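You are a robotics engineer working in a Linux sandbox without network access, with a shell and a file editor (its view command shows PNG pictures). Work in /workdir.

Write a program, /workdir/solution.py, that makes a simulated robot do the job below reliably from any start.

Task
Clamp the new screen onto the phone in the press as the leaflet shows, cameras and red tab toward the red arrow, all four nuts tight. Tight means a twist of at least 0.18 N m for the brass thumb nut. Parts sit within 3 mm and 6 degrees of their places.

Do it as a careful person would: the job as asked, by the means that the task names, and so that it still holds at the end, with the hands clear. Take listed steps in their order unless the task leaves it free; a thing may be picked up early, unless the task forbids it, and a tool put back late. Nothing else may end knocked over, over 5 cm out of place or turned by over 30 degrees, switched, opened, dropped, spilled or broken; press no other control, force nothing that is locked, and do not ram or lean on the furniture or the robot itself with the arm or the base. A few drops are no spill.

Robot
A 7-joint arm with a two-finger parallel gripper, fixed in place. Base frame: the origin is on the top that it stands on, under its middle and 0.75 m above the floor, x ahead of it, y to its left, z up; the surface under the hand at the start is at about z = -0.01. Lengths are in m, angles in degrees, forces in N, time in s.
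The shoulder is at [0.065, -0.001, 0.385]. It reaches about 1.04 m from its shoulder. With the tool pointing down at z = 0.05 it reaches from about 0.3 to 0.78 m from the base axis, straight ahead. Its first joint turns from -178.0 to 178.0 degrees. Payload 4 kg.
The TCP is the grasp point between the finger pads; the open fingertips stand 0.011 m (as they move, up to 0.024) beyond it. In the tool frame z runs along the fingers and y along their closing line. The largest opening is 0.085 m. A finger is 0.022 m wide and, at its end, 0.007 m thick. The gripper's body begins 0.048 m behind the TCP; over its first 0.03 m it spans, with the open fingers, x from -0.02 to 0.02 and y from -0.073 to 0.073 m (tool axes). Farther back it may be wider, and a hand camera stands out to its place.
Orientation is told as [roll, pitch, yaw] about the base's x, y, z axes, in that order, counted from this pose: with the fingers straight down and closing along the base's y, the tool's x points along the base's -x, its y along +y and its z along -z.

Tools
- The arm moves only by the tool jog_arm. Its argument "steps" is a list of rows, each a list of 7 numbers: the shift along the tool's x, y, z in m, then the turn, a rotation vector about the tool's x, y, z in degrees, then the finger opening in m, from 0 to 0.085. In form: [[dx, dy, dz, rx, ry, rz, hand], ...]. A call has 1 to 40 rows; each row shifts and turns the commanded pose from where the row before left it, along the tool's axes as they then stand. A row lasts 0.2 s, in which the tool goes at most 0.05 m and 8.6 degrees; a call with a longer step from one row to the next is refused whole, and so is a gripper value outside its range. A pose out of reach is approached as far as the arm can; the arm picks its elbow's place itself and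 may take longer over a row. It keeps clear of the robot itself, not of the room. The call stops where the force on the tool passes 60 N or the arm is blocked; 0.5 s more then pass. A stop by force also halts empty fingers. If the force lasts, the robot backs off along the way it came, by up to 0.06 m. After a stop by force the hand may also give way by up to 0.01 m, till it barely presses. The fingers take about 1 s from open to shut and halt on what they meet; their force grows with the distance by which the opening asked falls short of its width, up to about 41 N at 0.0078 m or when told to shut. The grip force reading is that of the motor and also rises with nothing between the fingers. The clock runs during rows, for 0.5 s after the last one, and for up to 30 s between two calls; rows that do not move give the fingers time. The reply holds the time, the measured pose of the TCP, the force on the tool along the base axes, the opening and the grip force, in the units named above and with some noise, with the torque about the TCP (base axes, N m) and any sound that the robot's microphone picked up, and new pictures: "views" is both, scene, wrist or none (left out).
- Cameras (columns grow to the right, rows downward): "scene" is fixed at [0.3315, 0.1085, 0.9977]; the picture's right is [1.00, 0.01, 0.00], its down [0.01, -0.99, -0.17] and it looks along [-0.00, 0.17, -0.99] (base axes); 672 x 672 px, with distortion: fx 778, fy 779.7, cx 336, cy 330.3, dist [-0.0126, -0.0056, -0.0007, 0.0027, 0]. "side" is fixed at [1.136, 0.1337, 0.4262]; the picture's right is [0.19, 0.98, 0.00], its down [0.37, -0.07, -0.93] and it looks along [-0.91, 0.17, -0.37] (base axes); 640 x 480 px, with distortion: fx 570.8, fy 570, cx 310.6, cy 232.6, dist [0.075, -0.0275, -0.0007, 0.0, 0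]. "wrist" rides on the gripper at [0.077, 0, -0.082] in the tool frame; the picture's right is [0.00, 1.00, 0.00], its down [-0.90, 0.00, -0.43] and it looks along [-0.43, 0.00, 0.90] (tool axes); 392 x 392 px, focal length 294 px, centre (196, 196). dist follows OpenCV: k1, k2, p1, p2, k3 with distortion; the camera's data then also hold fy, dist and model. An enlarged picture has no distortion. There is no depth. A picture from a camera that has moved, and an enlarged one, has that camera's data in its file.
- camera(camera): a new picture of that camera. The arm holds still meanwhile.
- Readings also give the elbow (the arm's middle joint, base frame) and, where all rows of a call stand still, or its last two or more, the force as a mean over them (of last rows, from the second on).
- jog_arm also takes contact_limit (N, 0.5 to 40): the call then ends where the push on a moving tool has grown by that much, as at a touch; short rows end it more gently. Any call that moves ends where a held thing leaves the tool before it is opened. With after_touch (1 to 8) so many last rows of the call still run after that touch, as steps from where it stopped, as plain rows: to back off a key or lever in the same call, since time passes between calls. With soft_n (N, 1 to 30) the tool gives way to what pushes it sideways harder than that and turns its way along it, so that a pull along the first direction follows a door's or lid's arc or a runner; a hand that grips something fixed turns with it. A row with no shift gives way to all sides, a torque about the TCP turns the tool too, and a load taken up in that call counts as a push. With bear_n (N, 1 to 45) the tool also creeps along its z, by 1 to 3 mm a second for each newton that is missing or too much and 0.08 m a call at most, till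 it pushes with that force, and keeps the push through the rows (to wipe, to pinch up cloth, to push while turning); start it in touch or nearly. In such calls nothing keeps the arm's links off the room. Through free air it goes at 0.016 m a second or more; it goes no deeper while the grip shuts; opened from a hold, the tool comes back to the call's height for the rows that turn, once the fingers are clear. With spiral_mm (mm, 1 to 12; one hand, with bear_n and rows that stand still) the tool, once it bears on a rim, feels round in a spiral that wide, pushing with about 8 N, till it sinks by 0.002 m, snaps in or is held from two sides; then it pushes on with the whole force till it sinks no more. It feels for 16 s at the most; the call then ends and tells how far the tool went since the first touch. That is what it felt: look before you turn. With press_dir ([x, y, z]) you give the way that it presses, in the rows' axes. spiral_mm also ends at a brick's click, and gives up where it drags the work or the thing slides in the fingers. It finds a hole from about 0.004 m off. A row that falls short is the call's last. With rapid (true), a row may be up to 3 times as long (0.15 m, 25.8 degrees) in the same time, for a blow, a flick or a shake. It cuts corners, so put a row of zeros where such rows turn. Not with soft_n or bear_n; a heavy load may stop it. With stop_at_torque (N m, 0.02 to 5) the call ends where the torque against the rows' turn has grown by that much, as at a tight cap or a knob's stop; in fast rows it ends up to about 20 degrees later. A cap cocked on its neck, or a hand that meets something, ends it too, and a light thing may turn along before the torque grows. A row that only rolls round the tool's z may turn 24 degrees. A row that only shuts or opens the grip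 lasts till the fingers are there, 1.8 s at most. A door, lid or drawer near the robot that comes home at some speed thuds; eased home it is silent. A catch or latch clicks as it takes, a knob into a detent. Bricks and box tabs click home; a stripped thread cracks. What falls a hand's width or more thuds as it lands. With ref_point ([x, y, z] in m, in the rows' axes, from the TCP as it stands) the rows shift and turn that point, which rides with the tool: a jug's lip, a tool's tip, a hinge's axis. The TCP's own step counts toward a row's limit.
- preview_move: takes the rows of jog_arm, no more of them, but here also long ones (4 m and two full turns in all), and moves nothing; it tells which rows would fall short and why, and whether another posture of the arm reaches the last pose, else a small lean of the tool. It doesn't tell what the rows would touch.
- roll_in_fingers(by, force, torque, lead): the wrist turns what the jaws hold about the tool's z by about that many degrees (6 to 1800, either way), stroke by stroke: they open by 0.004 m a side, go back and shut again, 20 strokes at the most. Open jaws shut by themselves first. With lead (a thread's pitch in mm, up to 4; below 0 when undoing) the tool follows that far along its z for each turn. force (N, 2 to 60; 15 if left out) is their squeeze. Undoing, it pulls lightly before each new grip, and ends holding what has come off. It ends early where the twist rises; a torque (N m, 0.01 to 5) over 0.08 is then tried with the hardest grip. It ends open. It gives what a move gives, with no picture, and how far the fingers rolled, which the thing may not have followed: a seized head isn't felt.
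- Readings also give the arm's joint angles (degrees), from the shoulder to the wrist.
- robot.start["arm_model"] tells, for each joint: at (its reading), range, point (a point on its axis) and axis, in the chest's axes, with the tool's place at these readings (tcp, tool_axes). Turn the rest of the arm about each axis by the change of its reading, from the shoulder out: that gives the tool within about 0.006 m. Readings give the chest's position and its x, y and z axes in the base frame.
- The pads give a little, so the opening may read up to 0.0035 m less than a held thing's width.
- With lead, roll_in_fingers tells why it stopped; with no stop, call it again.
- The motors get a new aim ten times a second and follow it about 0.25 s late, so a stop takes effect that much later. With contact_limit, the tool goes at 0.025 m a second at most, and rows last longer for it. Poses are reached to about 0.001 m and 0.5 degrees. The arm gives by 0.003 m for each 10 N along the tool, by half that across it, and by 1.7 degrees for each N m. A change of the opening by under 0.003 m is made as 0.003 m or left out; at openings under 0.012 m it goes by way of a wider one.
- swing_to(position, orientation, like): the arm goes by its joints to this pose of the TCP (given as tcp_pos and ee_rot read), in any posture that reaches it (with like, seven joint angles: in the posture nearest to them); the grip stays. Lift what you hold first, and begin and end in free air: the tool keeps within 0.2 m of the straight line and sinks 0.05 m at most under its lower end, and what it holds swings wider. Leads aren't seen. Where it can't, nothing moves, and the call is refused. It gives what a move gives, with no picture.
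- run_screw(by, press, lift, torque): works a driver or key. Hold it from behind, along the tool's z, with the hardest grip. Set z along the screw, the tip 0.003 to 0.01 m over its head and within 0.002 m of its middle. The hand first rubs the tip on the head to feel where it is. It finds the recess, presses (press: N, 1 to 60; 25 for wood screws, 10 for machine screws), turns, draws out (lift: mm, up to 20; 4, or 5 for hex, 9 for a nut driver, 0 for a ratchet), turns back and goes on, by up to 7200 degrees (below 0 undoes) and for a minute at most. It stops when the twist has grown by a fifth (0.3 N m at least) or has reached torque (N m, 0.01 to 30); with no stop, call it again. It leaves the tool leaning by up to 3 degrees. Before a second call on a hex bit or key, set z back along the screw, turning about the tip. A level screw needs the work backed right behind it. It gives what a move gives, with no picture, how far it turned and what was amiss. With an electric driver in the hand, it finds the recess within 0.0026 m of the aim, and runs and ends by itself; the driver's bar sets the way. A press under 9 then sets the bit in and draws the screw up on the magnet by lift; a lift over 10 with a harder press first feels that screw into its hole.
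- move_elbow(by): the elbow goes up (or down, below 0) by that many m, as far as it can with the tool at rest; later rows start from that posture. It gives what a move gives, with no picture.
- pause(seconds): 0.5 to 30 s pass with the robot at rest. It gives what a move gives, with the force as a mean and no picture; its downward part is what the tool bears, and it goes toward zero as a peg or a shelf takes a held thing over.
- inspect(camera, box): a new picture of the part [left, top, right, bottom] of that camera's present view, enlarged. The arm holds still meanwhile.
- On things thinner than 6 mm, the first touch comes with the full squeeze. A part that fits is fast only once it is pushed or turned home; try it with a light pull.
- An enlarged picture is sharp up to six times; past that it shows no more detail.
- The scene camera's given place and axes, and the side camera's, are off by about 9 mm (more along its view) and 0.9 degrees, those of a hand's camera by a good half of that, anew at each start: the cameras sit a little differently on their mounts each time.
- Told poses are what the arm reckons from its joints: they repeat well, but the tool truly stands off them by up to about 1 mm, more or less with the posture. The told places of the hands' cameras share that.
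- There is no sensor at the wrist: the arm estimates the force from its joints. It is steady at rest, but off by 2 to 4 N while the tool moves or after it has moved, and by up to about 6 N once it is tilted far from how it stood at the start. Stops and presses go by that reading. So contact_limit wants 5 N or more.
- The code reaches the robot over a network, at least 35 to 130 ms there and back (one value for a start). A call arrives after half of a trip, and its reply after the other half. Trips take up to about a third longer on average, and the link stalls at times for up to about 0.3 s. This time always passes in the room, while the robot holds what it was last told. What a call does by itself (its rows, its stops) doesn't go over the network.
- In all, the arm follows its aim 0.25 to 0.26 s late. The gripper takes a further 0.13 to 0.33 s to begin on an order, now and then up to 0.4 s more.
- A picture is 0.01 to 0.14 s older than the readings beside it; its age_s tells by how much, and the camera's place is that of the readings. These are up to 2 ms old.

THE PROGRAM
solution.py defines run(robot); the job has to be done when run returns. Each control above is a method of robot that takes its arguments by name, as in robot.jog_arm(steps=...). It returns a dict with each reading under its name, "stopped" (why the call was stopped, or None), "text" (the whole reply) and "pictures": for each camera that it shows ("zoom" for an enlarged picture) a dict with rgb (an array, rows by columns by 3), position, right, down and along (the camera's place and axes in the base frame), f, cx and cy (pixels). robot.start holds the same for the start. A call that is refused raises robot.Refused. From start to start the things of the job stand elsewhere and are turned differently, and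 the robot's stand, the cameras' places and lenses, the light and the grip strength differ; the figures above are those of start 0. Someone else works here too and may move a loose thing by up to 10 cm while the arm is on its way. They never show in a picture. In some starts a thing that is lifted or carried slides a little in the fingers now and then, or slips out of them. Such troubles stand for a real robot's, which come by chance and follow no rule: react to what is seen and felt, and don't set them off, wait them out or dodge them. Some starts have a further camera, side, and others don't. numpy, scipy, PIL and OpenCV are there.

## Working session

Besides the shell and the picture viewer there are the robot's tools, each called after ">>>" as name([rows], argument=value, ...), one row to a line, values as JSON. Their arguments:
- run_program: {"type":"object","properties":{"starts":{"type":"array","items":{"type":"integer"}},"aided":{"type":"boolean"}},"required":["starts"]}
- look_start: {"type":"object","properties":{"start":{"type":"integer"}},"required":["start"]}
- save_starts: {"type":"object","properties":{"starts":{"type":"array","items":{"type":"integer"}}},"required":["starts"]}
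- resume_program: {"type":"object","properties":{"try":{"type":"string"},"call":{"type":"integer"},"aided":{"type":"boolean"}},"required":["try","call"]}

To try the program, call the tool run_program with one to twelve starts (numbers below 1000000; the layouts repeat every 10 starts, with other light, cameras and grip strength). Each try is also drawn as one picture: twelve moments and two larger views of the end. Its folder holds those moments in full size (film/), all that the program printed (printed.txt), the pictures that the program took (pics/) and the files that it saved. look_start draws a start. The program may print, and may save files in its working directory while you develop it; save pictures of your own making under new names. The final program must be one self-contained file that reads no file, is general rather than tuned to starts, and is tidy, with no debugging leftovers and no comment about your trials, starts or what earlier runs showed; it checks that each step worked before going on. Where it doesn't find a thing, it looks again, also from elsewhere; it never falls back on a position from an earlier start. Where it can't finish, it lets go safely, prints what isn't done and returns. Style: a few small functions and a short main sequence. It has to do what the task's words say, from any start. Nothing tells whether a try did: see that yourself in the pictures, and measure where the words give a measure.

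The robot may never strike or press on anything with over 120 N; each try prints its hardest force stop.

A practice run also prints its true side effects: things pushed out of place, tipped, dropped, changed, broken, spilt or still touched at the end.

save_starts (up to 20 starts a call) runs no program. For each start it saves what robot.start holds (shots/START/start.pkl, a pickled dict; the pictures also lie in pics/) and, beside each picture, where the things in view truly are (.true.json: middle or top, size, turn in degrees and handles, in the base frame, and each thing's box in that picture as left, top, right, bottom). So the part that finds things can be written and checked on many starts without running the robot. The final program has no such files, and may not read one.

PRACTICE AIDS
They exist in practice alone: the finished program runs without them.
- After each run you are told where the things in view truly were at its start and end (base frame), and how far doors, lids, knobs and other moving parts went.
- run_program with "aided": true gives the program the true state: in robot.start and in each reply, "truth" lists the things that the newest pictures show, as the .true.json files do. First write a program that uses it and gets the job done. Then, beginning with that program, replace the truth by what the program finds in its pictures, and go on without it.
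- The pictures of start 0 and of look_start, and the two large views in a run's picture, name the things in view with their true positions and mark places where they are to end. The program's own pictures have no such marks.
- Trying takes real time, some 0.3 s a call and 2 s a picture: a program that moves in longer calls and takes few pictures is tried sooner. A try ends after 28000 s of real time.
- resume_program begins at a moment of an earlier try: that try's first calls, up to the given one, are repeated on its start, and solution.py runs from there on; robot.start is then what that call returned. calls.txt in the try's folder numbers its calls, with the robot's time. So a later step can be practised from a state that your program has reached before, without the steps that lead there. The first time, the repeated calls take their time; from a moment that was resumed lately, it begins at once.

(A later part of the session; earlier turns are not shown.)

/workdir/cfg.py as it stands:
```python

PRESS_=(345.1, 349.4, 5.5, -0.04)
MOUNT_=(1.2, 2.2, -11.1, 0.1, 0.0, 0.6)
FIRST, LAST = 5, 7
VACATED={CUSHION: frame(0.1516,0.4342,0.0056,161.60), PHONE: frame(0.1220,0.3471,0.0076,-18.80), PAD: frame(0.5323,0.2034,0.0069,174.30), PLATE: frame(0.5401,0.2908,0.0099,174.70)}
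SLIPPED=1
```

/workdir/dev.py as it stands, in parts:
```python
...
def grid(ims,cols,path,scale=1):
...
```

```bash
cd /workdir && cat src/g_bench.py; cat inject4.py; cat debug.py
```

```text
# ---------------------------------------------------------------- finding and taking parts

LOOKOUTS = [(-0.21, -0.02), (0, -0.13), (0, 0.1), (0.22, -0.03)]    # in the press's frame
LEAFLET_Y = 0.18                                                    # the leaflet stands beyond
STAND_X, STAND_Y = 0.145, 0.23                                      # the robot's stand overhangs the table so far
FALLEN_TILTS = [(0, 0), (13, 0), (-13, 0), (26, 0), (-26, 0), (0, 25), (0, -25)]    # pitch, roll
FALLEN_LIFTS = range(-10, 60, 13)                                   # mm
CLOSE_TILTS = [(0, 0), (6, 0), (-6, 0), (0, 12), (0, -12), (12, 0), (-12, 0), (0, 24), (0, -24)]
GRASP_SHIFTS = [(0, 0), (0, 5), (0, 10), (10, 10), (-12, 0), (18, 15), (-25, 0), (20, 25), (30, 0), (-40, 0),
                (45, 10), (45, 25)]                                 # mm along the part, lean


class Bench:
    """The press and what is known of the things round it."""

    def __init__(self, arm, press):
        self.arm, self.press = arm, press
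        self.table = press[2, 3] - BED_HEIGHT
        self.clear = self.table + 0.13          # a height at which the tool passes over everything
        self.latest = press @ frame(x=-0.1)     # where the next search begins
        self.fitted = []                        # kind and pose of each part that is in its place
        self.vacated = {}                       # for each flat part, the pose in which it first lay on its rails
        self.missed = []                        # where the present part could not be taken
        self.felt = []                          # where the fingertips met something as they went for it

    def travel(self, goal):
        self.arm.travel(goal, self.clear)

    def laid_out_height(self, kind):
        return self.table + kind.rest + kind.thickness

    def is_laid_out(self, kind, pose):
        return abs(pose[2, 3] - self.laid_out_height(kind)) < 7 * MM and tilt_of(pose) < 5

    def bite(self, kind, pose):
        """How deep to take a part: one that lies on other things by its own sides only, deeper after a miss."""
        if kind is TUMBLED_BAR and self.misses_at(pose) % 2 == 0:
            return kind.thickness - BAR.rest - MM       # with the fingertips just clear of any rail
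        if pose[2, 3] < self.laid_out_height(kind) + 3 * MM:
            return kind.bite
        return min(kind.bite, max(kind.thickness, 6 * MM) + (2.5 * self.misses_at(pose) - 0.5) * MM)

    def is_loose(self, kind, pose, margin=6 * MM):
        """Whether a pose is that of a part over the table, and neither fitted nor drawn on the leaflet."""
        return (pose is not None and (inv(self.press) @ pose)[1, 3] < LEAFLET_Y
                and corners(kind, pose)[:, 2].min() > self.table - margin
                and not any(other is kind and apart(pose, place) < 0.012 for other, place in self.fitted))

    def misses_at(self, pose):
        return sum(apart(pose, other) < 0.015 for other in self.missed)

    def obstacles(self):
        """Points on the press, on the fitted parts and on what the fingertips have met."""
        return np.vstack([carry(self.press, STUD_POINTS), carry(self.press, PRESS_EDGES[:, :3]), *self.felt,
                          *(carry(pose, kind.edges[:, :3]) for kind, pose in self.fitted)])


def corners(kind, pose):
    return box_corners(pose, kind.length / 2, kind.width / 2)


def under_stand(kind, pose):
    ends = corners(kind, pose)
    x, y, _ = np.linspace(ends[:2], ends[2:]).T
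    return np.any((x < STAND_X) & (np.abs(y) < STAND_Y))


def outward(pose, by):
    """A pose shifted straight away from the robot."""
    return frame(*by * pose[:2, 3] / np.linalg.norm(pose[:2, 3])) @ pose


def look_closely(arm, kind, guess):
    """The pose of a part that lies near a guess, or None, from a new enlarged picture."""
    view = arm.close_view(raised(guess, 4 * MM), kind.length / 2 + 0.02, kind.width / 2 + 0.02)
    if kind is TUMBLED_BAR:
        return next(iter(red_strips(view, guess, 0.03)), None)
    level, level_share = fit_part(view, kind, [raised(levelled(guess), z * MM) for z in (0, -3, 3)], askew=False)
    if level_share > 0.85:
        return level
    pose, share = fit_part(view, kind, [raised(guess, z * MM) @ frame(0, 0, 0, 0, *tilt)
                                        for tilt in CLOSE_TILTS for z in (0, 6, -6, 12, 18)], askew=True)
    if level_share > max(kind.least_share + 0.05, share - 0.08):
        return level
    return pose if share > kind.least_share else None


def look_around(bench, fallen):
    """Pictures from one lookout after another, each with its spot and whether to heed fallen parts in it."""
    arm = bench.arm
    spots = sorted((bench.press @ frame(*spot) for spot in LOOKOUTS), key=lambda spot: apart(spot, bench.latest))
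    if fallen:
        spots.insert(0, frame(*bench.latest[:2, 3], bench.press[2, 3], yaw_of(bench.press)))
    arm.rise(bench.clear)
    arm.straighten()
    for turn, spot in itertools.product((0, 35, -35), spots):
        lookout = viewpoint(spot, yaw_of(spot) + turn, 0.29)
        if arm.reaches(lookout):
            bench.travel(lookout)
            yield arm.view(), spot, fallen or turn != 0


def search(bench, kind, fallen):
    """Poses of the loose parts of a kind, the least missed and nearest first, from the first lookout that shows any."""
    for view, spot, thorough in look_around(bench, fallen):
        centre, radius = at_height(spot, bench.laid_out_height(kind)), 0.25 if kind is NUT else 0.2
        for lies in [(), (FALLEN_TILTS, FALLEN_LIFTS)][:1 + thorough]:
            exact = [look_closely(bench.arm, kind, pose) for pose in locate(view, kind, centre, radius, *lies)
                     if bench.is_loose(kind, pose, margin=0.02)]
            found = [pose for pose in exact if bench.is_loose(kind, pose) and bench.misses_at(pose) < 8]
            if found:
                return sorted(found, key=lambda pose: (bench.misses_at(pose), apart(pose, bench.press)))
    raise Lost(f"no loose {kind.name} was found")


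def grasp(kind, turn=0, offset=0, lean=0, bite=None):
    """The tool's pose in a part's frame, turned, shifted along the part (mm) and leaning toward the camera."""
    depth = (bite or kind.bite) - 0.011 * np.sin(np.radians(abs(lean)))
    return (frame(yaw=turn) @ frame(x=offset * MM, z=-depth, pitch=lean)
            @ frame(z=fingertip_lead(kind.width)) @ DOWNWARD)


def suits_press(hold):
    """Whether fingers that hold a part so pass between the studs."""
    return np.abs(carry(inv(hold), [[0, 0, 0.02], [0, 0, -0.03]])[:, 0]).max() < 0.013


def crowding(kind, part, way, points):
    """How much of the open hand's breadth, in 4 mm slices, meets the points as it is lowered round a part."""
    x, y, z = carry(inv(part @ way), points).T
    height = fingertip_lead(kind.width) - z
    beyond = np.abs(y) - kind.width / 2
    least_bite = min(kind.thickness - 2.5 * MM, 6 * MM)
    met = ((carry(inv(part), points)[:, 2] > -least_bite) & (height > 0) & (beyond > -4 * MM)
           & (beyond < np.interp(height, [0, 0.02, 0.045], [0.0135, 0.018, 0.041]))
           & (np.abs(x) < np.interp(height, [0.035, 0.045], [0.016, 0.023])))
    return len(np.unique(x[met] // (4 * MM)))


def clears_leaflet(bench, tool):
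    return carry(inv(bench.press) @ tool, [0.1, 0, -0.08])[1] < LEAFLET_Y + 0.02


def within_reach(bench, tool):
    """Whether the tool can be lowered to a pose, with a margin downward and toward the robot's base."""
    return bench.arm.reaches(at_height(tool, bench.clear), tool, raised(outward(tool, -4 * MM), -4 * MM))


def choose_grasp(bench, kind, part, others):
    """The least crowded, most central, upright and untwisted way to take a part that the arm has room for."""
    turns = sorted(range(0, 360, 15 if kind is NUT else 180),
                   key=lambda turn: abs(wrap(yaw_of(part) + turn - yaw_of(bench.press))))
    choices = ([(turn, 0, lean) for lean in (0, 12) for turn in turns] if kind is NUT
               else [(turn, offset, lean) for turn in turns for offset, lean in GRASP_SHIFTS])
    ways = [grasp(kind, *choice, bench.bite(kind, part)) for choice in choices]
    neighbours = np.reshape([carry(other, kind.edges[:, :3]) for other in others], (-1, 3))
    for way in sorted(ways, key=lambda way: (crowding(kind, part, way, neighbours), not suits_press(inv(way)))):
        if (not crowding(kind, part, way, bench.obstacles()) and clears_leaflet(bench, part @ way)
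                and within_reach(bench, part @ way)):
            return way
    bench.felt = []
    raise Trouble(f"the {kind.name} is out of reach")


def hover_over(bench, kind, part, others):
    """Bring the open hand over a part and measure it from there; returns its pose and the grasp."""
    if bench.is_laid_out(kind, part):
        part = at_height(levelled(part), bench.laid_out_height(kind))
    for _ in range(3):
        way = choose_grasp(bench, kind, part, others)
        if kind is NUT:
            turn = frame(yaw=yaw_of(way))
            part, way = part @ turn, inv(turn) @ way
        bench.travel(part @ frame(z=kind.bite + 0.02) @ way)
        guess, part = part, look_closely(bench.arm, kind, part)
        if not bench.is_loose(kind, part):
            break
        if np.abs(corners(kind, part) - corners(kind, guess)).max() < 4 * MM:
            return part, way
    raise Trouble(f"the {kind.name} is not where it was seen")


def make_room(bench, kind, part, way):
    """Run the open fingers gently in from a part's end, which pushes back a neighbour that lies too close."""
    arm, lift = bench.arm, bench.bite(kind, part) - 6 * MM
    path = [part @ frame(x=np.sign(way[0, 3]) * out, z=lift + up) @ way
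            for out, up in ((0.04, 0.025), (0.04, 0), (-0.005, 0))]
    if arm.reaches(*path) and not all(arm.lower(tool, force=11) for tool in path):
        arm.rise(path[0][2, 3])


def reach_down(bench, kind, part, way):
    """Feel with the open fingers how deep they can go round a part; returns the grasp that this allows."""
    arm = bench.arm
    swing = fingertip_lead(kind.width) - fingertip_lead(arm.opening)
    arm.move(part @ frame(z=kind.bite + 0.004) @ way, step=0.01)
    if not arm.lower(part @ frame(z=-swing) @ way):
        short = (inv(part) @ arm.pose)[2, 3] - way[2, 3] + swing + 0.5 * MM
        if short > bench.bite(kind, part) - 1.5 * MM:
            tips = arm.pose @ frame(z=fingertip_lead(arm.opening))
            bench.felt += [box_corners(tips, along, arm.opening / 2) for along in (0, 0.022)]
            raise Trouble(f"the fingers met something on the way to the {kind.name}")
        way = frame(z=max(0, short)) @ way
    arm.move(part @ way)
    return way


def pick_up(bench, kind, part, others):
    """Take a part and lift it a little, out from under the robot's stand; returns its pose in the tool frame."""
    arm = bench.arm
    arm.opening = kind.width + 2 * kind.play + MM
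    part, way = hover_over(bench, kind, part, others)
    if (bench.felt or others) and abs(way[0, 3]) > 0.035:
        make_room(bench, kind, part, way)
    way = reach_down(bench, kind, part, way)
    arm.grip(0)
    if not arm.holds(kind):
        raise Trouble(f"the fingers missed the {kind.name}")
    if kind.width == PLATE.width and bench.is_laid_out(kind, part):
        bench.vacated.setdefault(kind, part)
    hold = inv(way) @ frame(x=-(inv(part) @ arm.pose @ inv(way))[0, 3])
    if under_stand(kind, part):
        arm.rise(arm.aim[2, 3] + 0.02)
        part = arm.aim @ hold
        while under_stand(kind, part):
            part = outward(part, 0.01)
        arm.move(part @ inv(hold), step=0.015)
    return hold


def take(bench, kind, part, *others):
    """Pick a part up, keeping count of the misses."""
    try:
        hold = pick_up(bench, kind, part, others)
    finally:
        bench.missed.append(part)
    bench.missed, bench.felt = [], []
    return hold


def let_go(bench):
    bench.arm.release()
    bench.arm.rise(bench.clear)


def put_down(bench, kind):
    """Lower what the fingers hold till it rests on something, and let go."""
    if bench.arm.holds(kind):
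        bench.arm.lower(at_height(bench.arm.aim, bench.table), step=3 * MM)
    let_go(bench)


def go_aside(bench, kind, hold, source):
    """Carry the held part over vacated rails where it can be taken by its middle, else over where it lay."""
    rails = (raised(pose, kind.thickness - other.thickness) @ frame(yaw=turn)
             for other, pose in reversed(bench.vacated.items()) if kind is not NUT for turn in (0, 180))
    spot = next((spot for spot in rails if not under_stand(kind, spot) and within_reach(bench, spot @ inv(hold))
                 and within_reach(bench, spot @ grasp(kind, lean=5))), source)
    bench.travel(raised(spot @ inv(hold), 0.015))


def lay_flat(bench, bar):
    """Lay a tumbled bar on vacated rails; one that is held on its edge is tipped over as it is set down."""
    arm = bench.arm
    hold = take(bench, TUMBLED_BAR, bar)
    go_aside(bench, TUMBLED_BAR, hold, arm.pose @ hold)
    upright = arm.aim
    if arm.reading["width"] < TUMBLED_BAR.width:
        tipped = sorted((upright @ hold @ frame(roll=roll) @ inv(hold) for roll in (40, -40)),
                        key=lambda tool: (inv(bench.press) @ tool)[1, 3])
        arm.move(next((tool for tool in tipped if arm.reaches(tool, raised(tool, -0.02))), upright))
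    arm.lower(at_height(arm.aim, bench.table), step=3 * MM)
    arm.release()
    arm.move(arm.aim @ frame(z=-0.03), step=0.01)
    arm.move(raised(upright, 0.02))
    bench.latest = upright


def right_bar(bench):
    """Look where a bar was lost; true if it leaned or lay on its edge beside the press, and was laid down anew."""
    for view, spot, _ in itertools.islice(look_around(bench, fallen=True), 1):
        for bar in red_strips(view, at_height(spot, bench.laid_out_height(TUMBLED_BAR)), 0.2):
            if apart(bar, bench.press) > 0.09 and bench.is_loose(TUMBLED_BAR, bar) and bench.misses_at(bar) < 6:
                seen = look_closely(bench.arm, BAR, bar)
                if seen is None or tilt_of(seen) > 5 or bench.misses_at(bar) > 1:
                    lay_flat(bench, bar)
                    return True
    return False


# ---------------------------------------------------------------- putting parts in the press

NUDGES = [(0, 0), (0, 0), (-1, 0), (1, 0), (0, 1), (0, -1), (-2, 0), (2, 0)]    # in steps of 0.8 mm


def measure_hold(arm, kind, hold):
    """A held part's pose in the tool frame: it can slide and swing between the flat fingers."""
    if not arm.holds(kind):
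        raise Trouble(f"the {kind.name} slipped out")
    view = arm.close_view(arm.pose @ hold, kind.length / 2 + 0.016, kind.width / 2 + 0.016)
    squeeze = arm.reading["width"] / kind.width if kind in (CUSHION, PAD) else 1
    guesses = [arm.pose @ hold @ frame(z=z * MM, pitch=pitch)
               for pitch in ([0] if kind is NUT else [0, 6, -6, 12, -12, 18, -18]) for z in (0, -4, -8, 4)]
    seen, share = best_fit(view, guesses, kind.edges * [1, squeeze, 1, 1, 1, 1],
                           [3, 0.7, 5, *([0.02, 0.02] if kind is NUT else [0.3, 3]), 0.02])
    if share < 0.65:
        raise Trouble(f"the {kind.name} has shifted in the fingers")
    return inv(arm.pose) @ seen


def easiest(bench, kind, hold, place):
    """Of the ways round that a part may lie in its place, the one that twists the wrist least."""
    turns = {NUT: range(0, 360, 90), PHONE: [0], SCREEN: [0]}.get(kind, [0, 180])
    return min((place @ frame(yaw=turn) for turn in turns),
               key=lambda pose: abs(bench.arm.wrist_angle(pose @ inv(hold))))


def bring_over(bench, kind, hold, place):
    """Carry the held part over its place, low: flat parts come in between the studs if they can."""
    arm = bench.arm
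    x = (inv(bench.press) @ arm.pose @ hold)[0, 3]
    if kind in (BAR, NUT) or abs(x) < 0.13:
        over = at_height(place, bench.press[2, 3] + STUD_TOP + 0.018 + kind.thickness) @ inv(hold)
        arm.travel(over, max(over[2, 3], arm.aim[2, 3] + 0.03))
    else:
        over = at_height(place, bench.press[2, 3] + GUIDE_TOP + 0.015 + kind.thickness) @ inv(hold)
        arm.travel(frame(*np.sign(x) * 0.13 * bench.press[:3, 0]) @ over, over[2, 3])
        arm.move(over, rest=1)


def insert(bench, kind, hold, place):
    """Lower the held part between the guides or over the studs, till it or the fingertips land."""
    arm = bench.arm
    rim = bench.press[2, 3] + (STUD_TOP if kind in (BAR, NUT) else GUIDE_TOP)
    for nudge in NUDGES:
        hold = measure_hold(arm, kind, hold)
        if not suits_press(hold):
            raise Trouble(f"the {kind.name} has shifted in the fingers")
        goal = place @ frame(*np.multiply(nudge, 0.8 * MM))
        arm.move(at_height(goal, rim + kind.thickness + 4 * MM) @ inv(hold), step=0.01)
        arm.lower(raised(goal, -1.5 * MM) @ inv(hold), step=2.5 * MM, force=9)
        hold = measure_hold(arm, kind, hold)
        heights = corners(kind, arm.pose @ hold)[:, 2]
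        tips_below = max(0, fingertip_lead(kind.width) - hold[2, 3] - kind.thickness)
        if heights.max() < place[2, 3] + tips_below + 3 * MM and np.ptp(heights) < 5 * MM:
            return
        arm.rise(arm.aim[2, 3] + rim + kind.thickness + 8 * MM - heights.min())
    raise Trouble(f"the {kind.name} does not go in")


def carry_in(bench, kind, place, part, *others):
    """One try at bringing a part to its place."""
    hold = take(bench, kind, part, *others)
    source = bench.arm.pose @ hold
    try:
        if not suits_press(hold):
            raise Trouble(f"the {kind.name} could not be taken by its middle")
        place = easiest(bench, kind, hold, place)
        bring_over(bench, kind, hold, place)
        insert(bench, kind, hold, place)
    except Trouble:
        if bench.arm.holds(kind):
            go_aside(bench, kind, measure_hold(bench.arm, kind, hold), source)
        raise
    let_go(bench)


def look_at(bench, kind, place):
    """The pose of the part in or near a place, or None, as seen from above."""
    bench.travel(frame(*place[:2, 3], bench.clear, yaw_of(bench.arm.aim)) @ DOWNWARD)
    return look_closely(bench.arm, kind, place)


def is_seated(kind, part, place):
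    return (part is not None and apart(part, place) < 3 * MM
            and np.abs(corners(kind, part) - corners(kind, place)).max() < 3.5 * MM)


def fit(bench, kind, place):
    """Bring a part to its place, beginning anew after a miss or a slip."""
    astray = None
    for attempt in range(16):
        try:
            known = astray is not None and bench.misses_at(astray) < 3
            if kind is BAR and attempt > 0 and not known and right_bar(bench):
                continue
            parts = [astray] if known else search(bench, kind, fallen=attempt > 0)
            bench.latest = parts[0]
            carry_in(bench, kind, place, *parts)
            reason = f"the {kind.name} is not seated"
        except Lost:
            raise
        except Trouble as trouble:
            reason = trouble
            put_down(bench, kind)
        stopped_at = bench.arm.pose
        astray = look_at(bench, kind, place) if apart(stopped_at, place) < 0.06 else None
        if is_seated(kind, astray, place):
            bench.fitted.append((kind, place))
            return
        bench.latest = stopped_at
    raise Trouble(reason)


# ---------------------------------------------------------------- turning the nuts

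TORQUE = 0.3        # N m, with a margin over the 0.18 asked for


def met_torque(stop):
    """Whether a roll ended at the torque asked for, or slipped at one that is safely enough."""
    slipped_at = re.search(r"([\d.]+) N m", stop)
    return "torque asked for" in stop or bool(slipped_at) and float(slipped_at[1]) >= 0.22


def turn_nut(bench, nut, by, squeeze):
    """Turn the nut at a pose clockwise by an angle or until it is tight; true if it is."""
    arm = bench.arm
    arm.opening = NUT.width + 0.012
    way = raised(grasp(NUT), 2 * MM)
    bench.travel(raised(nut @ way, 0.02))
    turned, stop = 0.0, ""
    while by - turned > 20 and not stop:
        if not arm.lower(raised(frame(*nut[:3, 3], yaw_of(arm.aim)), -turned / 360 * PITCH * MM) @ way):
            raise Trouble("the fingers met something on the way to a nut")
        arm.take(arm.robot.roll_in_fingers(by=min(1800, by - turned), force=squeeze, torque=TORQUE, lead=PITCH))
        arm.aim, arm.opening = arm.pose, arm.reading["width"]
        turned, stop = turned + max(20, arm.reading["fingers rolled"]), arm.reading["stopped"] or ""
    arm.rise(bench.clear)
    return met_torque(stop)


def tighten_all(bench, nuts):
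    """Go round the nuts at least three times, since each one eases the others, till all have been tight twice."""
    times_tight = np.zeros(len(nuts))
    for lap in range(7):
        times_tight += [turn_nut(bench, nut, 300 if times else 700, squeeze=60)
                        for nut, times in zip(nuts, times_tight)]
        if lap >= 2 and times_tight.min() >= 2:
            return
    raise Trouble("the nuts do not come tight")


# ---------------------------------------------------------------- the job

def assemble(arm, to_do):
    press = measure_press(arm, search_press(arm))
    bench = Bench(arm, press)
    height = 0.0
    for kind in (CUSHION, PHONE, SCREEN, PAD, PLATE):
        height += kind.thickness
        fit(bench, kind, press @ frame(z=height))
        to_do.pop(0)
    height += BAR.thickness
    for x in (STUD_X, -STUD_X):
        fit(bench, BAR, press @ frame(x=x, z=height, yaw=90))
    to_do.pop(0)
    nuts = []
    free_run = (THREAD_START - height) / MM / PITCH * 360
    for side, extra in ((1, -180), (-1, 180)):
        for x in (side * STUD_X, -side * STUD_X):
            place = press @ frame(x, side * STUD_Y, THREAD_START + NUT.thickness)
            fit(bench, NUT, place)
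            turn_nut(bench, place, free_run + extra, squeeze=15)
            nuts.append(at_height(place, press[2, 3] + height + NUT.thickness))
    to_do.pop(0)
    tighten_all(bench, nuts)
    bench.travel(viewpoint(press, yaw_of(press), 0.22))
    if not all(is_seated(NUT, look_closely(arm, NUT, nut), nut) for nut in nuts):
        raise Trouble("a nut is tight but not down on its bar")
    to_do.pop(0)


def withdraw(arm):
    """Set down whatever the fingers still hold, and take the hand away upward."""
    with contextlib.suppress(Trouble, arm.robot.Refused):
        if arm.opening == 0 and arm.reading["width"] > 5 * MM:
            arm.lower(raised(arm.aim, -0.15), step=3 * MM)
        arm.release()
        arm.rise(0.2)


def run(robot):
    to_do = ["cushion", "phone", "screen", "pad", "plate", "bars", "nuts", "tightening"]
    arm = Arm(robot)
    try:
        assemble(arm, to_do)
    except (Trouble, robot.Refused) as trouble:
        withdraw(arm)
        print(f"Stopped because {trouble}. Not done: {', '.join(to_do)}.")
    else:
        print("The screen is clamped and all four nuts are tight.")


# ================= DEV: how do dropped nuts land =================
def assemble(arm, to_do):
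    import random
    press = measure_press(arm, search_press(arm)); bench = Bench(arm, press)
    R = random.Random(int(arm.mount[0, 3] * 1e7))
    for i in range(24):
        try:
            parts = search(bench, NUT, False)
            part = R.choice(parts)
            hold = take(bench, NUT, part)
        except Lost: raise
        except Trouble:
            put_down(bench, NUT); continue
        top = at_height(arm.aim, press[2, 3] + STUD_TOP + 0.018 + NUT.thickness + 0.01)
        if i % 2:
            rows = arm.rows([top], 0.02); k = R.randint(1, 4); mode = 'rise'
        else:
            arm.move(top, step=0.02)
            d = inv(press) @ part
            goal = frame(*(press[:3, 0] * (0.08 if d[0, 3] < 0 else -0.08))) @ top
            rows = arm.rows([goal], 0.035); k = 0; mode = 'side'
        arm.jog([r[:6] + [0.032 if j >= k - 2 else 0] for j, r in enumerate(rows)])
        arm.aim, arm.opening = arm.pose, 0.04
        arm.rise(0.2)
        arm.robot.pause(seconds=2)
        t = arm.robot.camera(camera='scene')['truth']
        t = t['things'] if isinstance(t, dict) else t
        _log('LANDED', mode, k, [(np.round(carry(inv(press), x['centre']) * 1e3).astype(int).tolist(), x['tilt']) for x in t if 'nut' in x['name']])
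        bench.latest = press @ frame(0, R.choice([-.13, .1]))
    raise Trouble('short run')


# ================= DEV LOGGING =================
def _install():
    import pickle, functools
    np.set_printoptions(suppress=True, precision=1, linewidth=200)
    G = globals(); LOG = open('log.txt', 'w'); S = dict(arm=None, n=0, data=[]); G['_S'] = S
    def log(*a):
        t = S['arm'].reading['clock'] if S['arm'] else 0
        print(f'{t:6.1f}', *a, file=LOG, flush=True)
    G['_log'] = log
    def P(p): return f"({p[0,3]*1e3:.1f},{p[1,3]*1e3:.1f},{p[2,3]*1e3:.1f} y{yaw_of(p):.2f} t{tilt_of(p):.2f})" if p is not None else None
    def D(p): a, b = offset_of(p); return f"{a*1e3} {b}"
    def wrapf(owner, name, after):
        f = getattr(owner, name) if owner else G[name]
        @functools.wraps(f)
        def g(*a, **k):
            try: r = f(*a, **k)
            except Trouble as e:
                log('!!', name, e); raise
            after(r, *a, **k); return r
        if owner: setattr(owner, name, g)
        else: G[name] = g
    wrapf(Arm, '__init__', lambda r, s, robot: S.update(arm=s))
    def mv(r, s, goal, step, rest=0, **o):
        log('   mv', 'L' if o else ' ', P(goal), r, D(inv(goal) @ s.pose), np.int32(s.reading['joint angles']), np.array(s.reading['wrist_force']), s.reading['width'], s.reading['stopped'] or '')
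    wrapf(Arm, 'attempt', mv)
    wrapf(Arm, 'grip', lambda r, s, o: log('   grip', o, s.reading['width'], s.reading['gripper_force']))
    wrapf(Arm, 'reaches', lambda r, s, *g: r or log('   no reach', P(g[-1]), round(s.wrist_angle(g[-1]))))
    def bf(r, view, guesses, edges, give):
        pose = guesses[0]
        S['n'] += 1
        if r[1] > 0.7 or len(guesses) > 1: log('  fit', S['n'], P(r[0]), 'd', D(inv(pose) @ r[0]), f'share {r[1]:.2f}')
        if r[1] > 0.7 or len(guesses) > 1: S['data'].append(dict(n=S['n'], rgb=np.uint8(view.rgb.clip(0, 255)), pose=view.pose, told=view.told, lens=view.lens, guess=pose, fit=r[0], edges=edges, give=give, tool=S['arm'].pose))
    wrapf(None, 'best_fit', bf)
    wrapf(None, 'solve_mount', lambda r, s, p: log('MOUNT', D(r[0]), P(r[1]), [offset_of(inv(r[1]) @ t @ r[0] @ q)[0] * 1e3 for t, q in s]))
    wrapf(None, 'measure_press', lambda r, a, p: log('PRESS', P(r), D(a.mount)))
    wrapf(None, 'search', lambda r, b, k, fallen: log('FOUND', k.name, *map(P, r)))
    wrapf(None, 'pick_up', lambda r, b, k, *a: log('PICKED', k.name, P(b.arm.pose @ r), 'hold', D(r @ DOWNWARD)))
    wrapf(None, 'insert', lambda r, b, k, h, p: log('INSERTED', k.name))
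    wrapf(None, 'measure_hold', lambda r, a, k, h: log('  HOLD', D(r @ DOWNWARD), 'at', P(a.pose @ r)))
    wrapf(None, 'lay_flat', lambda r, b, p: log('!! LAID FLAT', P(p)))
    wrapf(None, 'red_strips', lambda r, v, c, rad: log('  strips', *map(P, r)))
    wrapf(None, 'make_room', lambda r, b, *a: log('!! ROOM'))
    wrapf(None, 'go_aside', lambda r, *a, **k: log('!! ASIDE'))
    wrapf(Arm, 'straighten', lambda r, s: abs(s.reading['joint angles'][4]) > 90 and log('!! FLIPPED', s.reading['joint angles']))
    wrapf(None, 'carry_in', lambda r, *a: None)
    wrapf(None, 'is_seated', lambda r, k, q, p: log('INPLACE' if r else '!! NOT IN PLACE', k.name, q is not None and D(inv(p) @ q)))
    wrapf(None, 'turn_nut', lambda r, b, n, by, squeeze: log('TURNED', D(inv(b.press) @ n)[:20], round(by), r))
    tk = Arm.take
    def take(s, r):
        tk(s, r)
        if 'fingers rolled' in r: log('  roll', P(s.pose), r['fingers rolled'], r.get('strokes'), r['width'], r['stopped'])
    Arm.take = take
    real = G['run']
    def run(robot):
        try: real(robot)
        finally:
            log('END'); pickle.dump(S['data'], open('fits.pkl', 'wb'))
    G['run'] = run
_install()
```

```bash
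cd /workdir && grep LANDED runs/064_start*/log.txt | cut -c1-260 | awk '{ $1=""; print }' | head -100
```

```text
 59.7 LANDED side 0 [([-19, 94, -8], 0), ([73, 113, -8], 0), ([13, -169, -8], 0), ([-28, -110, -8], 0)]
 75.8 LANDED rise 2 [([-21, 78, -4], 90), ([73, 113, -8], 0), ([13, -169, -8], 0), ([-28, -110, -8], 0)]
 93.5 LANDED side 0 [([-21, 78, -4], 90), ([73, 113, -8], 0), ([-60, -115, -8], 180), ([-26, -104, -8], 0)]
 112.3 LANDED rise 2 [([-21, 78, -4], 90), ([74, 114, -8], 0), ([-60, -115, -8], 180), ([-26, -104, -8], 0)]
 133.7 LANDED side 0 [([-21, 78, -4], 90), ([74, 114, -8], 0), ([-60, -115, -8], 180), ([32, -78, -4], 90)]
 154.8 LANDED rise 3 [([-21, 78, -4], 90), ([74, 114, -8], 0), ([-59, -114, -8], 180), ([32, -78, -4], 90)]
 177.3 LANDED side 0 [([-21, 78, -4], 90), ([74, 114, -8], 0), ([-20, -113, -8], 180), ([32, -78, -4], 90)]
 195.7 LANDED rise 2 [([-21, 78, -4], 90), ([75, 116, -8], 0), ([-20, -113, -8], 180), ([32, -78, -4], 90)]
 215.6 LANDED side 0 [([-21, 78, -4], 90), ([75, 116, -8], 0), ([8, -110, -8], 180), ([32, -78, -4], 90)]
 236.2 LANDED rise 4 [([-21, 78, -4], 90), ([75, 116, -8], 0), ([9, -110, -8], 180), ([32, -78, -4], 90)]
 255.7 LANDED side 0 [([-23, 77, -4], 90), ([7, 85, -8], 180), ([9, -110, -8], 180), ([32, -78, -4], 90)]
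 277.6 LANDED rise 3 [([-23, 77, -4], 90), ([7, 85, -8], 180), ([10, -111, -8], 180), ([32, -78, -4], 90)]
 300.6 LANDED side 0 [([-23, 77, -4], 90), ([7, 85, -8], 180), ([-27, -108, -8], 180), ([34, -78, -3], 90)]
 341.8 LANDED side 0 [([-26, 76, -4], 90), ([7, 85, -8], 180), ([6, -108, -8], 180), ([34, -78, -3], 90)]
 364.1 LANDED rise 3 [([-26, 76, -4], 90), ([7, 85, -8], 180), ([8, -109, -8], 180), ([34, -78, -3], 90)]
 387.4 LANDED side 0 [([-26, 76, -4], 90), ([7, 85, -8], 180), ([-41, -106, -8], 180), ([34, -78, -3], 90)]
 419.7 LANDED side 0 [([-36, 75, -4], 90), ([-11, 159, -8], 0), ([-41, -106, -8], 180), ([34, -78, -3], 90)]
 439.8 LANDED rise 2 [([-36, 75, -4], 90), ([-11, 159, -8], 0), ([-41, -105, -8], 180), ([34, -78, -3], 90)]
 459.8 LANDED side 0 [([-36, 75, -4], 90), ([-11, 159, -8], 0), ([-2, -106, -8], 180), ([34, -78, -3], 90)]
 477.0 LANDED rise 4 [([-36, 75, -4], 90), ([-11, 159, -8], 0), ([20, -100, -8], 180), ([34, -79, -3], 90)]
 497.6 LANDED side 0 [([-36, 75, -4], 90), ([-11, 159, -8], 0), ([-17, -99, -8], 180), ([43, -82, -4], 90)]
 62.4 LANDED side 0 [([9, -138, -8], 0), ([7, -75, -4], 90), ([-58, 116, -8], 0), ([60, 114, -8], 0)]
 80.5 LANDED rise 3 [([9, -138, -8], 0), ([7, -75, -4], 90), ([-58, 116, -8], 0), ([61, 153, -8], 180)]
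 101.1 LANDED side 0 [([1, -151, -4], 90), ([7, -75, -4], 90), ([-58, 116, -8], 0), ([61, 153, -8], 180)]
 139.3 LANDED rise 2 [([1, -151, -4], 90), ([7, -75, -4], 90), ([-57, 116, -8], 0), ([61, 153, -8], 180)]
 175.8 LANDED rise 1 []
 248.1 LANDED rise 3 [([1, -151, -4], 90), ([7, -75, -4], 90), ([-53, 117, -5], 47), ([65, 154, -8], 180)]
 269.4 LANDED side 0 [([1, -151, -4], 90), ([7, -75, -4], 90), ([-53, 117, -5], 47), ([27, 155, -8], 180)]
 289.7 LANDED rise 3 [([1, -151, -4], 90), ([7, -75, -4], 90), ([-53, 117, -5], 47), ([31, 163, -8], 180)]
 332.0 LANDED rise 3 [([1, -151, -4], 90), ([7, -75, -4], 90), ([-53, 117, -5], 47), ([31, 163, -8], 180)]
 369.6 LANDED rise 3 [([1, -151, -4], 90), ([7, -75, -4], 90), ([-53, 117, -5], 47), ([31, 160, -8], 180)]
 392.7 LANDED side 0 [([1, -151, -4], 90), ([7, -75, -4], 90), ([-53, 117, -5], 47), ([-2, 163, -8], 180)]
 446.4 LANDED side 0 [([1, -151, -4], 90), ([7, -75, -4], 90), ([-53, 117, -5], 47), ([34, 162, -8], 180)]
 61.3 LANDED side 0 [([-74, -95, -4], 90), ([38, 122, -8], 0), ([21, -115, -8], 0), ([-35, -182, -8], 0)]
 79.3 LANDED rise 3 [([-74, -95, -4], 90), ([38, 122, -8], 0), ([38, -116, -4], 90), ([-35, -182, -8], 0)]
 98.0 LANDED side 0 [([-74, -95, -4], 90), ([-25, 155, -4], 90), ([38, -116, -4], 90), ([-35, -182, -8], 0)]
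 117.3 LANDED rise 3 [([-74, -95, -4], 90), ([-25, 155, -4], 90), ([38, -116, -4], 90), ([-27, -141, -8], 180)]
 139.5 LANDED side 0 [([-74, -95, -4], 90), ([-25, 155, -4], 90), ([38, -116, -4], 90), ([15, -136, -4], 90)]
 86.3 LANDED rise 2 [([-44, -198, -8], 0), ([67, 108, -8], 0), ([-20, -128, -8], 0), ([74, -150, -8], 0)]
 104.0 LANDED side 0 [([-44, -198, -8], 0), ([67, 108, -8], 0), ([-20, -128, -8], 0), ([45, -132, -4], 90)]
 120.2 LANDED rise 2 [([-44, -200, -8], 0), ([67, 108, -8], 0), ([-20, -128, -8], 0), ([45, -132, -4], 90)]
 139.6 LANDED side 0 [([-44, -200, -8], 0), ([67, 108, -8], 0), ([11, -168, -8], 180), ([45, -132, -4], 90)]
 159.4 LANDED rise 1 [([-44, -200, -8], 0), ([67, 108, -8], 0), ([10, -169, -8], 180), ([45, -132, -4], 90)]
 178.6 LANDED side 0 [([-21, -158, -8], 180), ([67, 108, -8], 0), ([11, -167, -8], 180), ([45, -132, -4], 90)]
 196.0 LANDED rise 3 [([-21, -158, -8], 180), ([65, 149, -8], 180), ([11, -167, -8], 180), ([45, -132, -4], 90)]
 218.2 LANDED side 0 [([63, -156, -8], 180), ([65, 149, -8], 180), ([11, -167, -8], 180), ([45, -132, -4], 90)]
 253.2 LANDED side 0 [([63, -156, -8], 180), ([60, 158, -8], 0), ([11, -167, -8], 180), ([45, -132, -4], 90)]
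 275.9 LANDED rise 4 [([63, -156, -8], 180), ([60, 158, -8], 0), ([13, -169, -8], 180), ([45, -132, -4], 90)]
 297.8 LANDED side 0 [([30, -143, -4], 90), ([60, 158, -8], 0), ([13, -169, -8], 180), ([47, -110, -8], 180)]
 317.5 LANDED rise 3 [([29, -144, -4], 90), ([60, 158, -8], 0), ([13, -169, -8], 180), ([47, -111, -8], 180)]
 338.2 LANDED side 0 [([29, -144, -4], 90), ([60, 158, -8], 0), ([13, -169, -8], 180), ([-21, -117, -8], 180)]
 398.9 LANDED rise 1 []
 452.9 LANDED side 0 [([32, -152, -8], 180), ([60, 158, -8], 0), ([13, -168, -8], 180), ([24, -112, -8], 0)]
 470.6 LANDED rise 2 [([32, -152, -8], 180), ([60, 158, -8], 0), ([13, -168, -8], 180), ([24, -113, -8], 0)]
 489.4 LANDED side 0 [([32, -152, -8], 180), ([60, 158, -8], 0), ([13, -168, -8], 180), ([9, -114, -8], 0)]
 506.9 LANDED rise 3 [([32, -152, -8], 180), ([60, 158, -8], 0), ([13, -168, -8], 180), ([24, -125, -4], 90)]
```

View /workdir/start0/pics/000_scene.png

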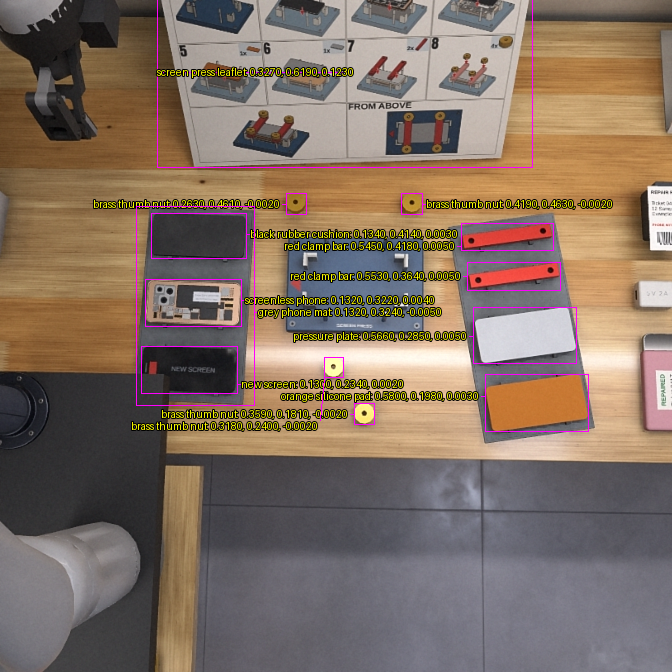

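```bash
cd /workdir && cat lib.py dev.py mosaic.py ed.py sm.sh rs.sh resume.py; ls runs/064_start1003/ runs/064_start1003/pics | head -60
```

```text
import glob
exec(''.join(open(f).read() for f in sorted(glob.glob('/workdir/src/[a-g]_*.py'))))
np.set_printoptions(suppress=True,precision=3,linewidth=170)
import pickle, json, numpy as np, cv2
from PIL import Image
def start(i): return pickle.load(open(f'/workdir/shots/{i}/start.pkl','rb'))
def truth(i):
    out=[]
    for c in ('scene','wrist','side'):
        try:
            for t in json.load(open(f'/workdir/shots/{i}/pics/000_{c}.true.json'))['things']:
                if not any(o['name']==t['name'] and o['centre']==t['centre'] for o in out): out.append(t)
        except FileNotFoundError: pass
    return out
def load(path):
    p={k:(np.array(v) if isinstance(v,list) else v) for k,v in json.load(open(path[:-4]+'.json')).items()}
    p['rgb']=np.array(Image.open(path).convert('RGB')); return p
def ray(p,uv):
    K=np.array([[p['f'],0,p['cx']],[0,p.get('fy',p['f']),p['cy']],[0,0,1.]])
    n=cv2.undistortPoints(np.array([[uv]],float),K,np.array(p.get('dist',np.zeros(5)),float))[0,0]
    d=n[0]*p['right']+n[1]*p['down']+p['along']; return d/np.linalg.norm(d)
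def tri(obs):
    A=np.zeros((3,3));b=np.zeros(3)
    for p,uv in obs:
        d=ray(p,uv);M=np.eye(3)-np.outer(d,d);A+=M;b+=M@p['position']
    return np.linalg.solve(A,b)
def hit(p,uv,z):
    d=ray(p,uv);return p['position']+d*(z-p['position'][2])/d[2]
def grid(ims,cols,path,scale=1):
    h=max(i.shape[0] for i in ims);w=max(i.shape[1] for i in ims)
    rows=(len(ims)+cols-1)//cols
    G=np.zeros((rows*h,cols*w,3),np.uint8)
    for k,i in enumerate(ims):
        if i.ndim==2: i=np.dstack([i]*3)
        G[k//cols*h:k//cols*h+i.shape[0],k%cols*w:k%cols*w+i.shape[1]]=i
    if scale!=1: G=cv2.resize(G,None,fx=scale,fy=scale,interpolation=cv2.INTER_AREA)
    Image.fromarray(G).save(path)
import sys,glob,json,cv2,numpy as np
from dev import grid
run,t0,t1=sys.argv[1],float(sys.argv[2]),float(sys.argv[3])
calls=[l.split() for l in open(f'runs/{run}/calls.txt')]
times=[float(c[1]) for c in calls if c[3] in('camera','inspect')]
fs=sorted(glob.glob(f'runs/{run}/pics/*.png'));fs=fs[len(fs)-len(times):]
ims=[]
for t,f in zip(times,fs):
    if t0<=t<=t1:
        im=cv2.resize(cv2.imread(f)[...,::-1].copy(),(392,392));cv2.putText(im,str(t),(4,16),0,.6,(255,0,255),2);ims.append(im)
ims=ims[:int(sys.argv[4]) if len(sys.argv)>4 else 8];print(len(ims));grid(ims,min(4,len(ims)),'v/a.png')
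def sub(f,*pairs):
    f='/workdir/'+f;s=open(f).read()
    for a,b in zip(pairs[::2],pairs[1::2]):
        assert s.count(a)==1,(f,a,s.count(a))
        s=s.replace(a,b)
    open(f,'w').write(s)
#!/bin/sh
# summary of troubles: sm.sh 017
for d in runs/$1_start*; do echo "== $d: $(tail -1 $d/printed.txt | cut -c1-110) t=$(tail -1 $d/log.txt | awk '{print $1}') seated=$(grep -c ' INPLACE' $d/log.txt) lowers=$(grep -c 'mv L' $d/log.txt)"; grep -E '!!' $d/log.txt | grep -v -E '!! (pick_up|insert|measure_hold|search|turn_nut short)|carry_in DROPPED|PLACE .* False' | sed -e 's/  */ /g' -e 's/carry_in //' | cut -c1-110 | head -${2:-6}; done
#!/bin/sh
# rs.sh RUN TIME FIRST LAST : build a resume program and show the calls near TIME
cd /workdir; ./cfg.sh $1; echo "FIRST, LAST = $3, $4" >> cfg.py; python3 vac.py $1 $2 >> cfg.py
./build.sh resume.py cfg.py exp.py debug.py; awk -v t=$2 '$2>=t-0.2 && $2<t+4' runs/$1/calls.txt


def resumed(robot, press, mount=(0,)*6, opening=None):
    r = robot.camera(camera='wrist')
    class R:
        start = {**robot.start, 'pictures': r['pictures']}
        Refused = robot.Refused
        def __getattr__(s, k): return getattr(robot, k)
    arm = Arm(R())
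    m = np.eye(4); m[:3, 3] = np.array(mount[:3]) * MM; m[:3, :3] = Rotation.from_rotvec(mount[3:], degrees=True).as_matrix()
    arm.mount = m
    arm.opening = arm.reading['width'] if opening is None else opening
    return arm, Bench(arm, frame(*np.array(press[:3]) * MM, press[3]))
runs/064_start1003/:
calls.txt
film
film.png
fits.pkl
log.txt
pics
printed.txt
solution.py

runs/064_start1003/pics:
000_scene.json
000_scene.png
000_side.json
000_side.png
000_wrist.json
000_wrist.png
005_wrist.json
005_wrist.png
008_zoom.json
008_zoom.png
010_zoom.json
010_zoom.png
013_zoom.json
013_zoom.png
015_zoom.json
015_zoom.png
024_wrist.json
024_wrist.png
027_zoom.json
027_zoom.png
029_zoom.json
029_zoom.png
034_wrist.json
034_wrist.png
035_zoom.json
035_zoom.png
041_zoom.json
041_zoom.png
052_scene.json
052_scene.png
055_wrist.json
055_wrist.png
056_zoom.json
056_zoom.png
057_zoom.json
057_zoom.png
062_zoom.json
062_zoom.png
072_scene.json
072_scene.png
075_wrist.json
075_wrist.png
076_zoom.json
076_zoom.png
081_zoom.json
081_zoom.png
092_scene.json
092_scene.png
095_wrist.json
```

```bash
cd /workdir && python3 mosaic.py 064_start1003 118 165 12
```

```text
12
```

View /workdir/v/a.png

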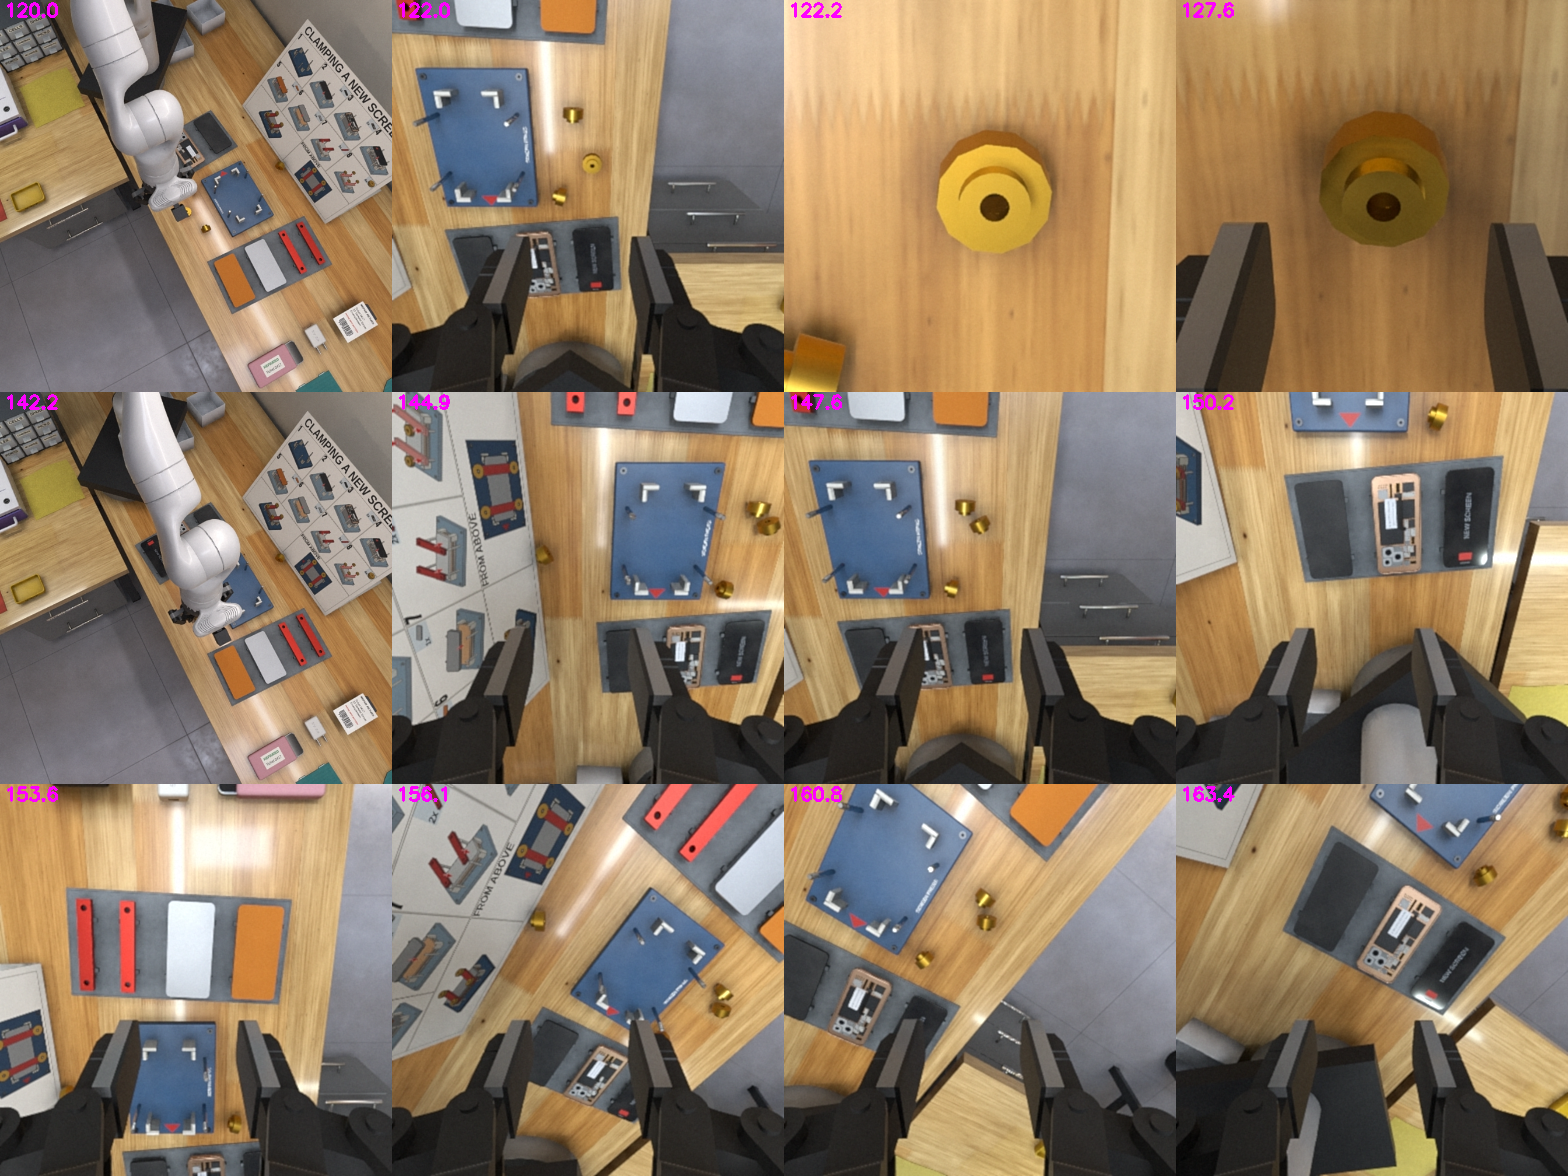

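```bash
cd /workdir && cat inject.py cfg.sh vac.py exp.py; ls runs | tail -30; ls runs/063_start82/film; grep -n "FOUND thumb" runs/063_start82/log.txt | head -3
```

```text
# ================= DEV: drop each part once on its way =================
def _inject(kinds, nuts=4):
    import random
    G = globals(); S = dict(at=None, seen=set(), n=0)
    real_pick, real_fit, real_jog = G['pick_up'], G['fit'], Arm.jog
    def fit(bench, kind, place):
        S.update(armed=kind in kinds, at=None, place=place)
        real_fit(bench, kind, place)
    def pick_up(bench, kind, part, others):
        hold = real_pick(bench, kind, part, others)
        if S['armed']:
            random.seed(int(part[0, 3] * 1e7))
            S.update(armed=False, at=random.randint(1, 17 if kind not in (NUT, BAR) else 13), kind=kind)
        return hold
    def jog(arm, rows, **o):
        if S['at'] is not None and arm.opening == 0:
            k = S['at']
            if k < len(rows):
                S['at'] = None
                k = max(0, k - 2)
                rows = [r[:6] + [S['kind'].width + 0.007 if i >= k else 0] for i, r in enumerate(rows[:k + 3])]
                real_jog(arm, rows, **o)
                arm.reading['stopped'] = 'DROPPED BY HARNESS'
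                _log('!! DROP', S['kind'].name, offset_of(inv(S['place']) @ arm.pose)[0] * 1e3)
                return
            S['at'] = k - len(rows)
        real_jog(arm, rows, **o)
    def let_go(bench, real=G['let_go']):
        S['at'] = None
        real(bench)
    def turn_nut(bench, nut, by, squeeze):
        S['n'] += 1
        if S['n'] == nuts: raise Trouble('short run')
        return False
    G.update(fit=fit, pick_up=pick_up, let_go=let_go, turn_nut=turn_nut); Arm.jog = jog
_inject((CUSHION, PHONE, SCREEN, PAD, PLATE, BAR, NUT))
#!/bin/sh
python3 - "$1" <<'E2'
import re,sys
log=open(f'/workdir/runs/{sys.argv[1]}/log.txt').read()
m=re.search(r'PRESS \((.*?),(.*?),(.*?) y(.*?) t.*\) \[(.*)\] \[(.*)\]',log)
open('/workdir/cfg.py','w').write(f"\nPRESS_={tuple(map(float,m.groups()[:4]))}\nMOUNT_={tuple(map(float,(m[5]+' '+m[6]).split()))}\n")
E2
import re,sys
def vac(run,tmax):
    K={'black cushion':'CUSHION','phone':'PHONE','orange pad':'PAD','pressure plate':'PLATE'};V={}
    for m in re.finditer(r'([\d.]+) PICKED (.*?) \((.*?),(.*?),(.*?) y(.*?) ',open(f'runs/{run}/log.txt').read()):
        if m[2] in K and float(m[1])<tmax: V.setdefault(K[m[2]],f'frame({float(m[3])/1e3:.4f},{float(m[4])/1e3:.4f},{float(m[5])/1e3:.4f},{m[6]})')
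    return 'VACATED={'+', '.join(f'{k}: {v}' for k,v in V.items())+'}'
print(vac(sys.argv[1],float(sys.argv[2])))


def run(robot):
    arm, bench = resumed(robot, PRESS_, MOUNT_)
    press = bench.press
    plan, h = [], 0
    for kind in (CUSHION, PHONE, SCREEN, PAD, PLATE):
        h += kind.thickness
        plan.append((kind, press @ frame(z=h)))
    plan += [(BAR, press @ frame(x=x, z=h + .01, yaw=90)) for x in (STUD_X, -STUD_X)]
    plan += [(NUT, press @ frame(x, s * STUD_Y, THREAD_START + NUT.thickness)) for s in (1, -1) for x in (s * STUD_X, -s * STUD_X)]
    bench.fitted = plan[:FIRST]
    bench.vacated = globals().get("VACATED", {})
    if globals().get("SLIPPED"):
        arm.opening = 0.01; arm.rise(bench.clear); bench.latest = arm.pose
        try: right_bar(bench)
        except Trouble: put_down(bench, BAR)
    for kind, place in plan[FIRST:LAST]:
        fit(bench, kind, place)
    print('done')
056_start73
056_start74
056_start75
056_start76
056_start77
056_start78
056_start79
056_start80
056_start81
062_start1009
062_start1010
062_start1017
062_start1018
062_start75
063_start1010
063_start82
063_start83
063_start84
063_start85
063_start86
063_start87
063_start88
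063_start89
063_start90
063_start91
063_start95
064_start1000
064_start1001
064_start1003
064_start1006
00_0s.png
01_41s.png
02_64s.png
03_99s.png
04_125s.png
05_178s.png
06_224s.png
07_436s.png
08_621s.png
09_1040s.png
10_1218s.png
11_1377s.png
234: 254.9 FOUND thumb nut (303.6,225.2,5.8 y-0.06 t0.00) (435.5,253.2,5.8 y-0.06 t0.00)
272: 439.2 FOUND thumb nut (435.5,253.1,6.0 y-0.06 t0.00) (355.7,205.2,5.9 y-0.06 t0.00)
308: 624.3 FOUND thumb nut (356.0,205.5,5.8 y-0.06 t0.00)
```

```bash
cd /workdir && python3 - <<'E'
import cv2,glob
from dev import grid
ims=[cv2.imread(glob.glob(f'runs/063_start{s}/film/11_*')[0])[...,::-1] for s in (82,83)]
print(ims[0].shape)
grid(ims,2,'v/a.png')
E
```

```text
(400, 640, 3)
```

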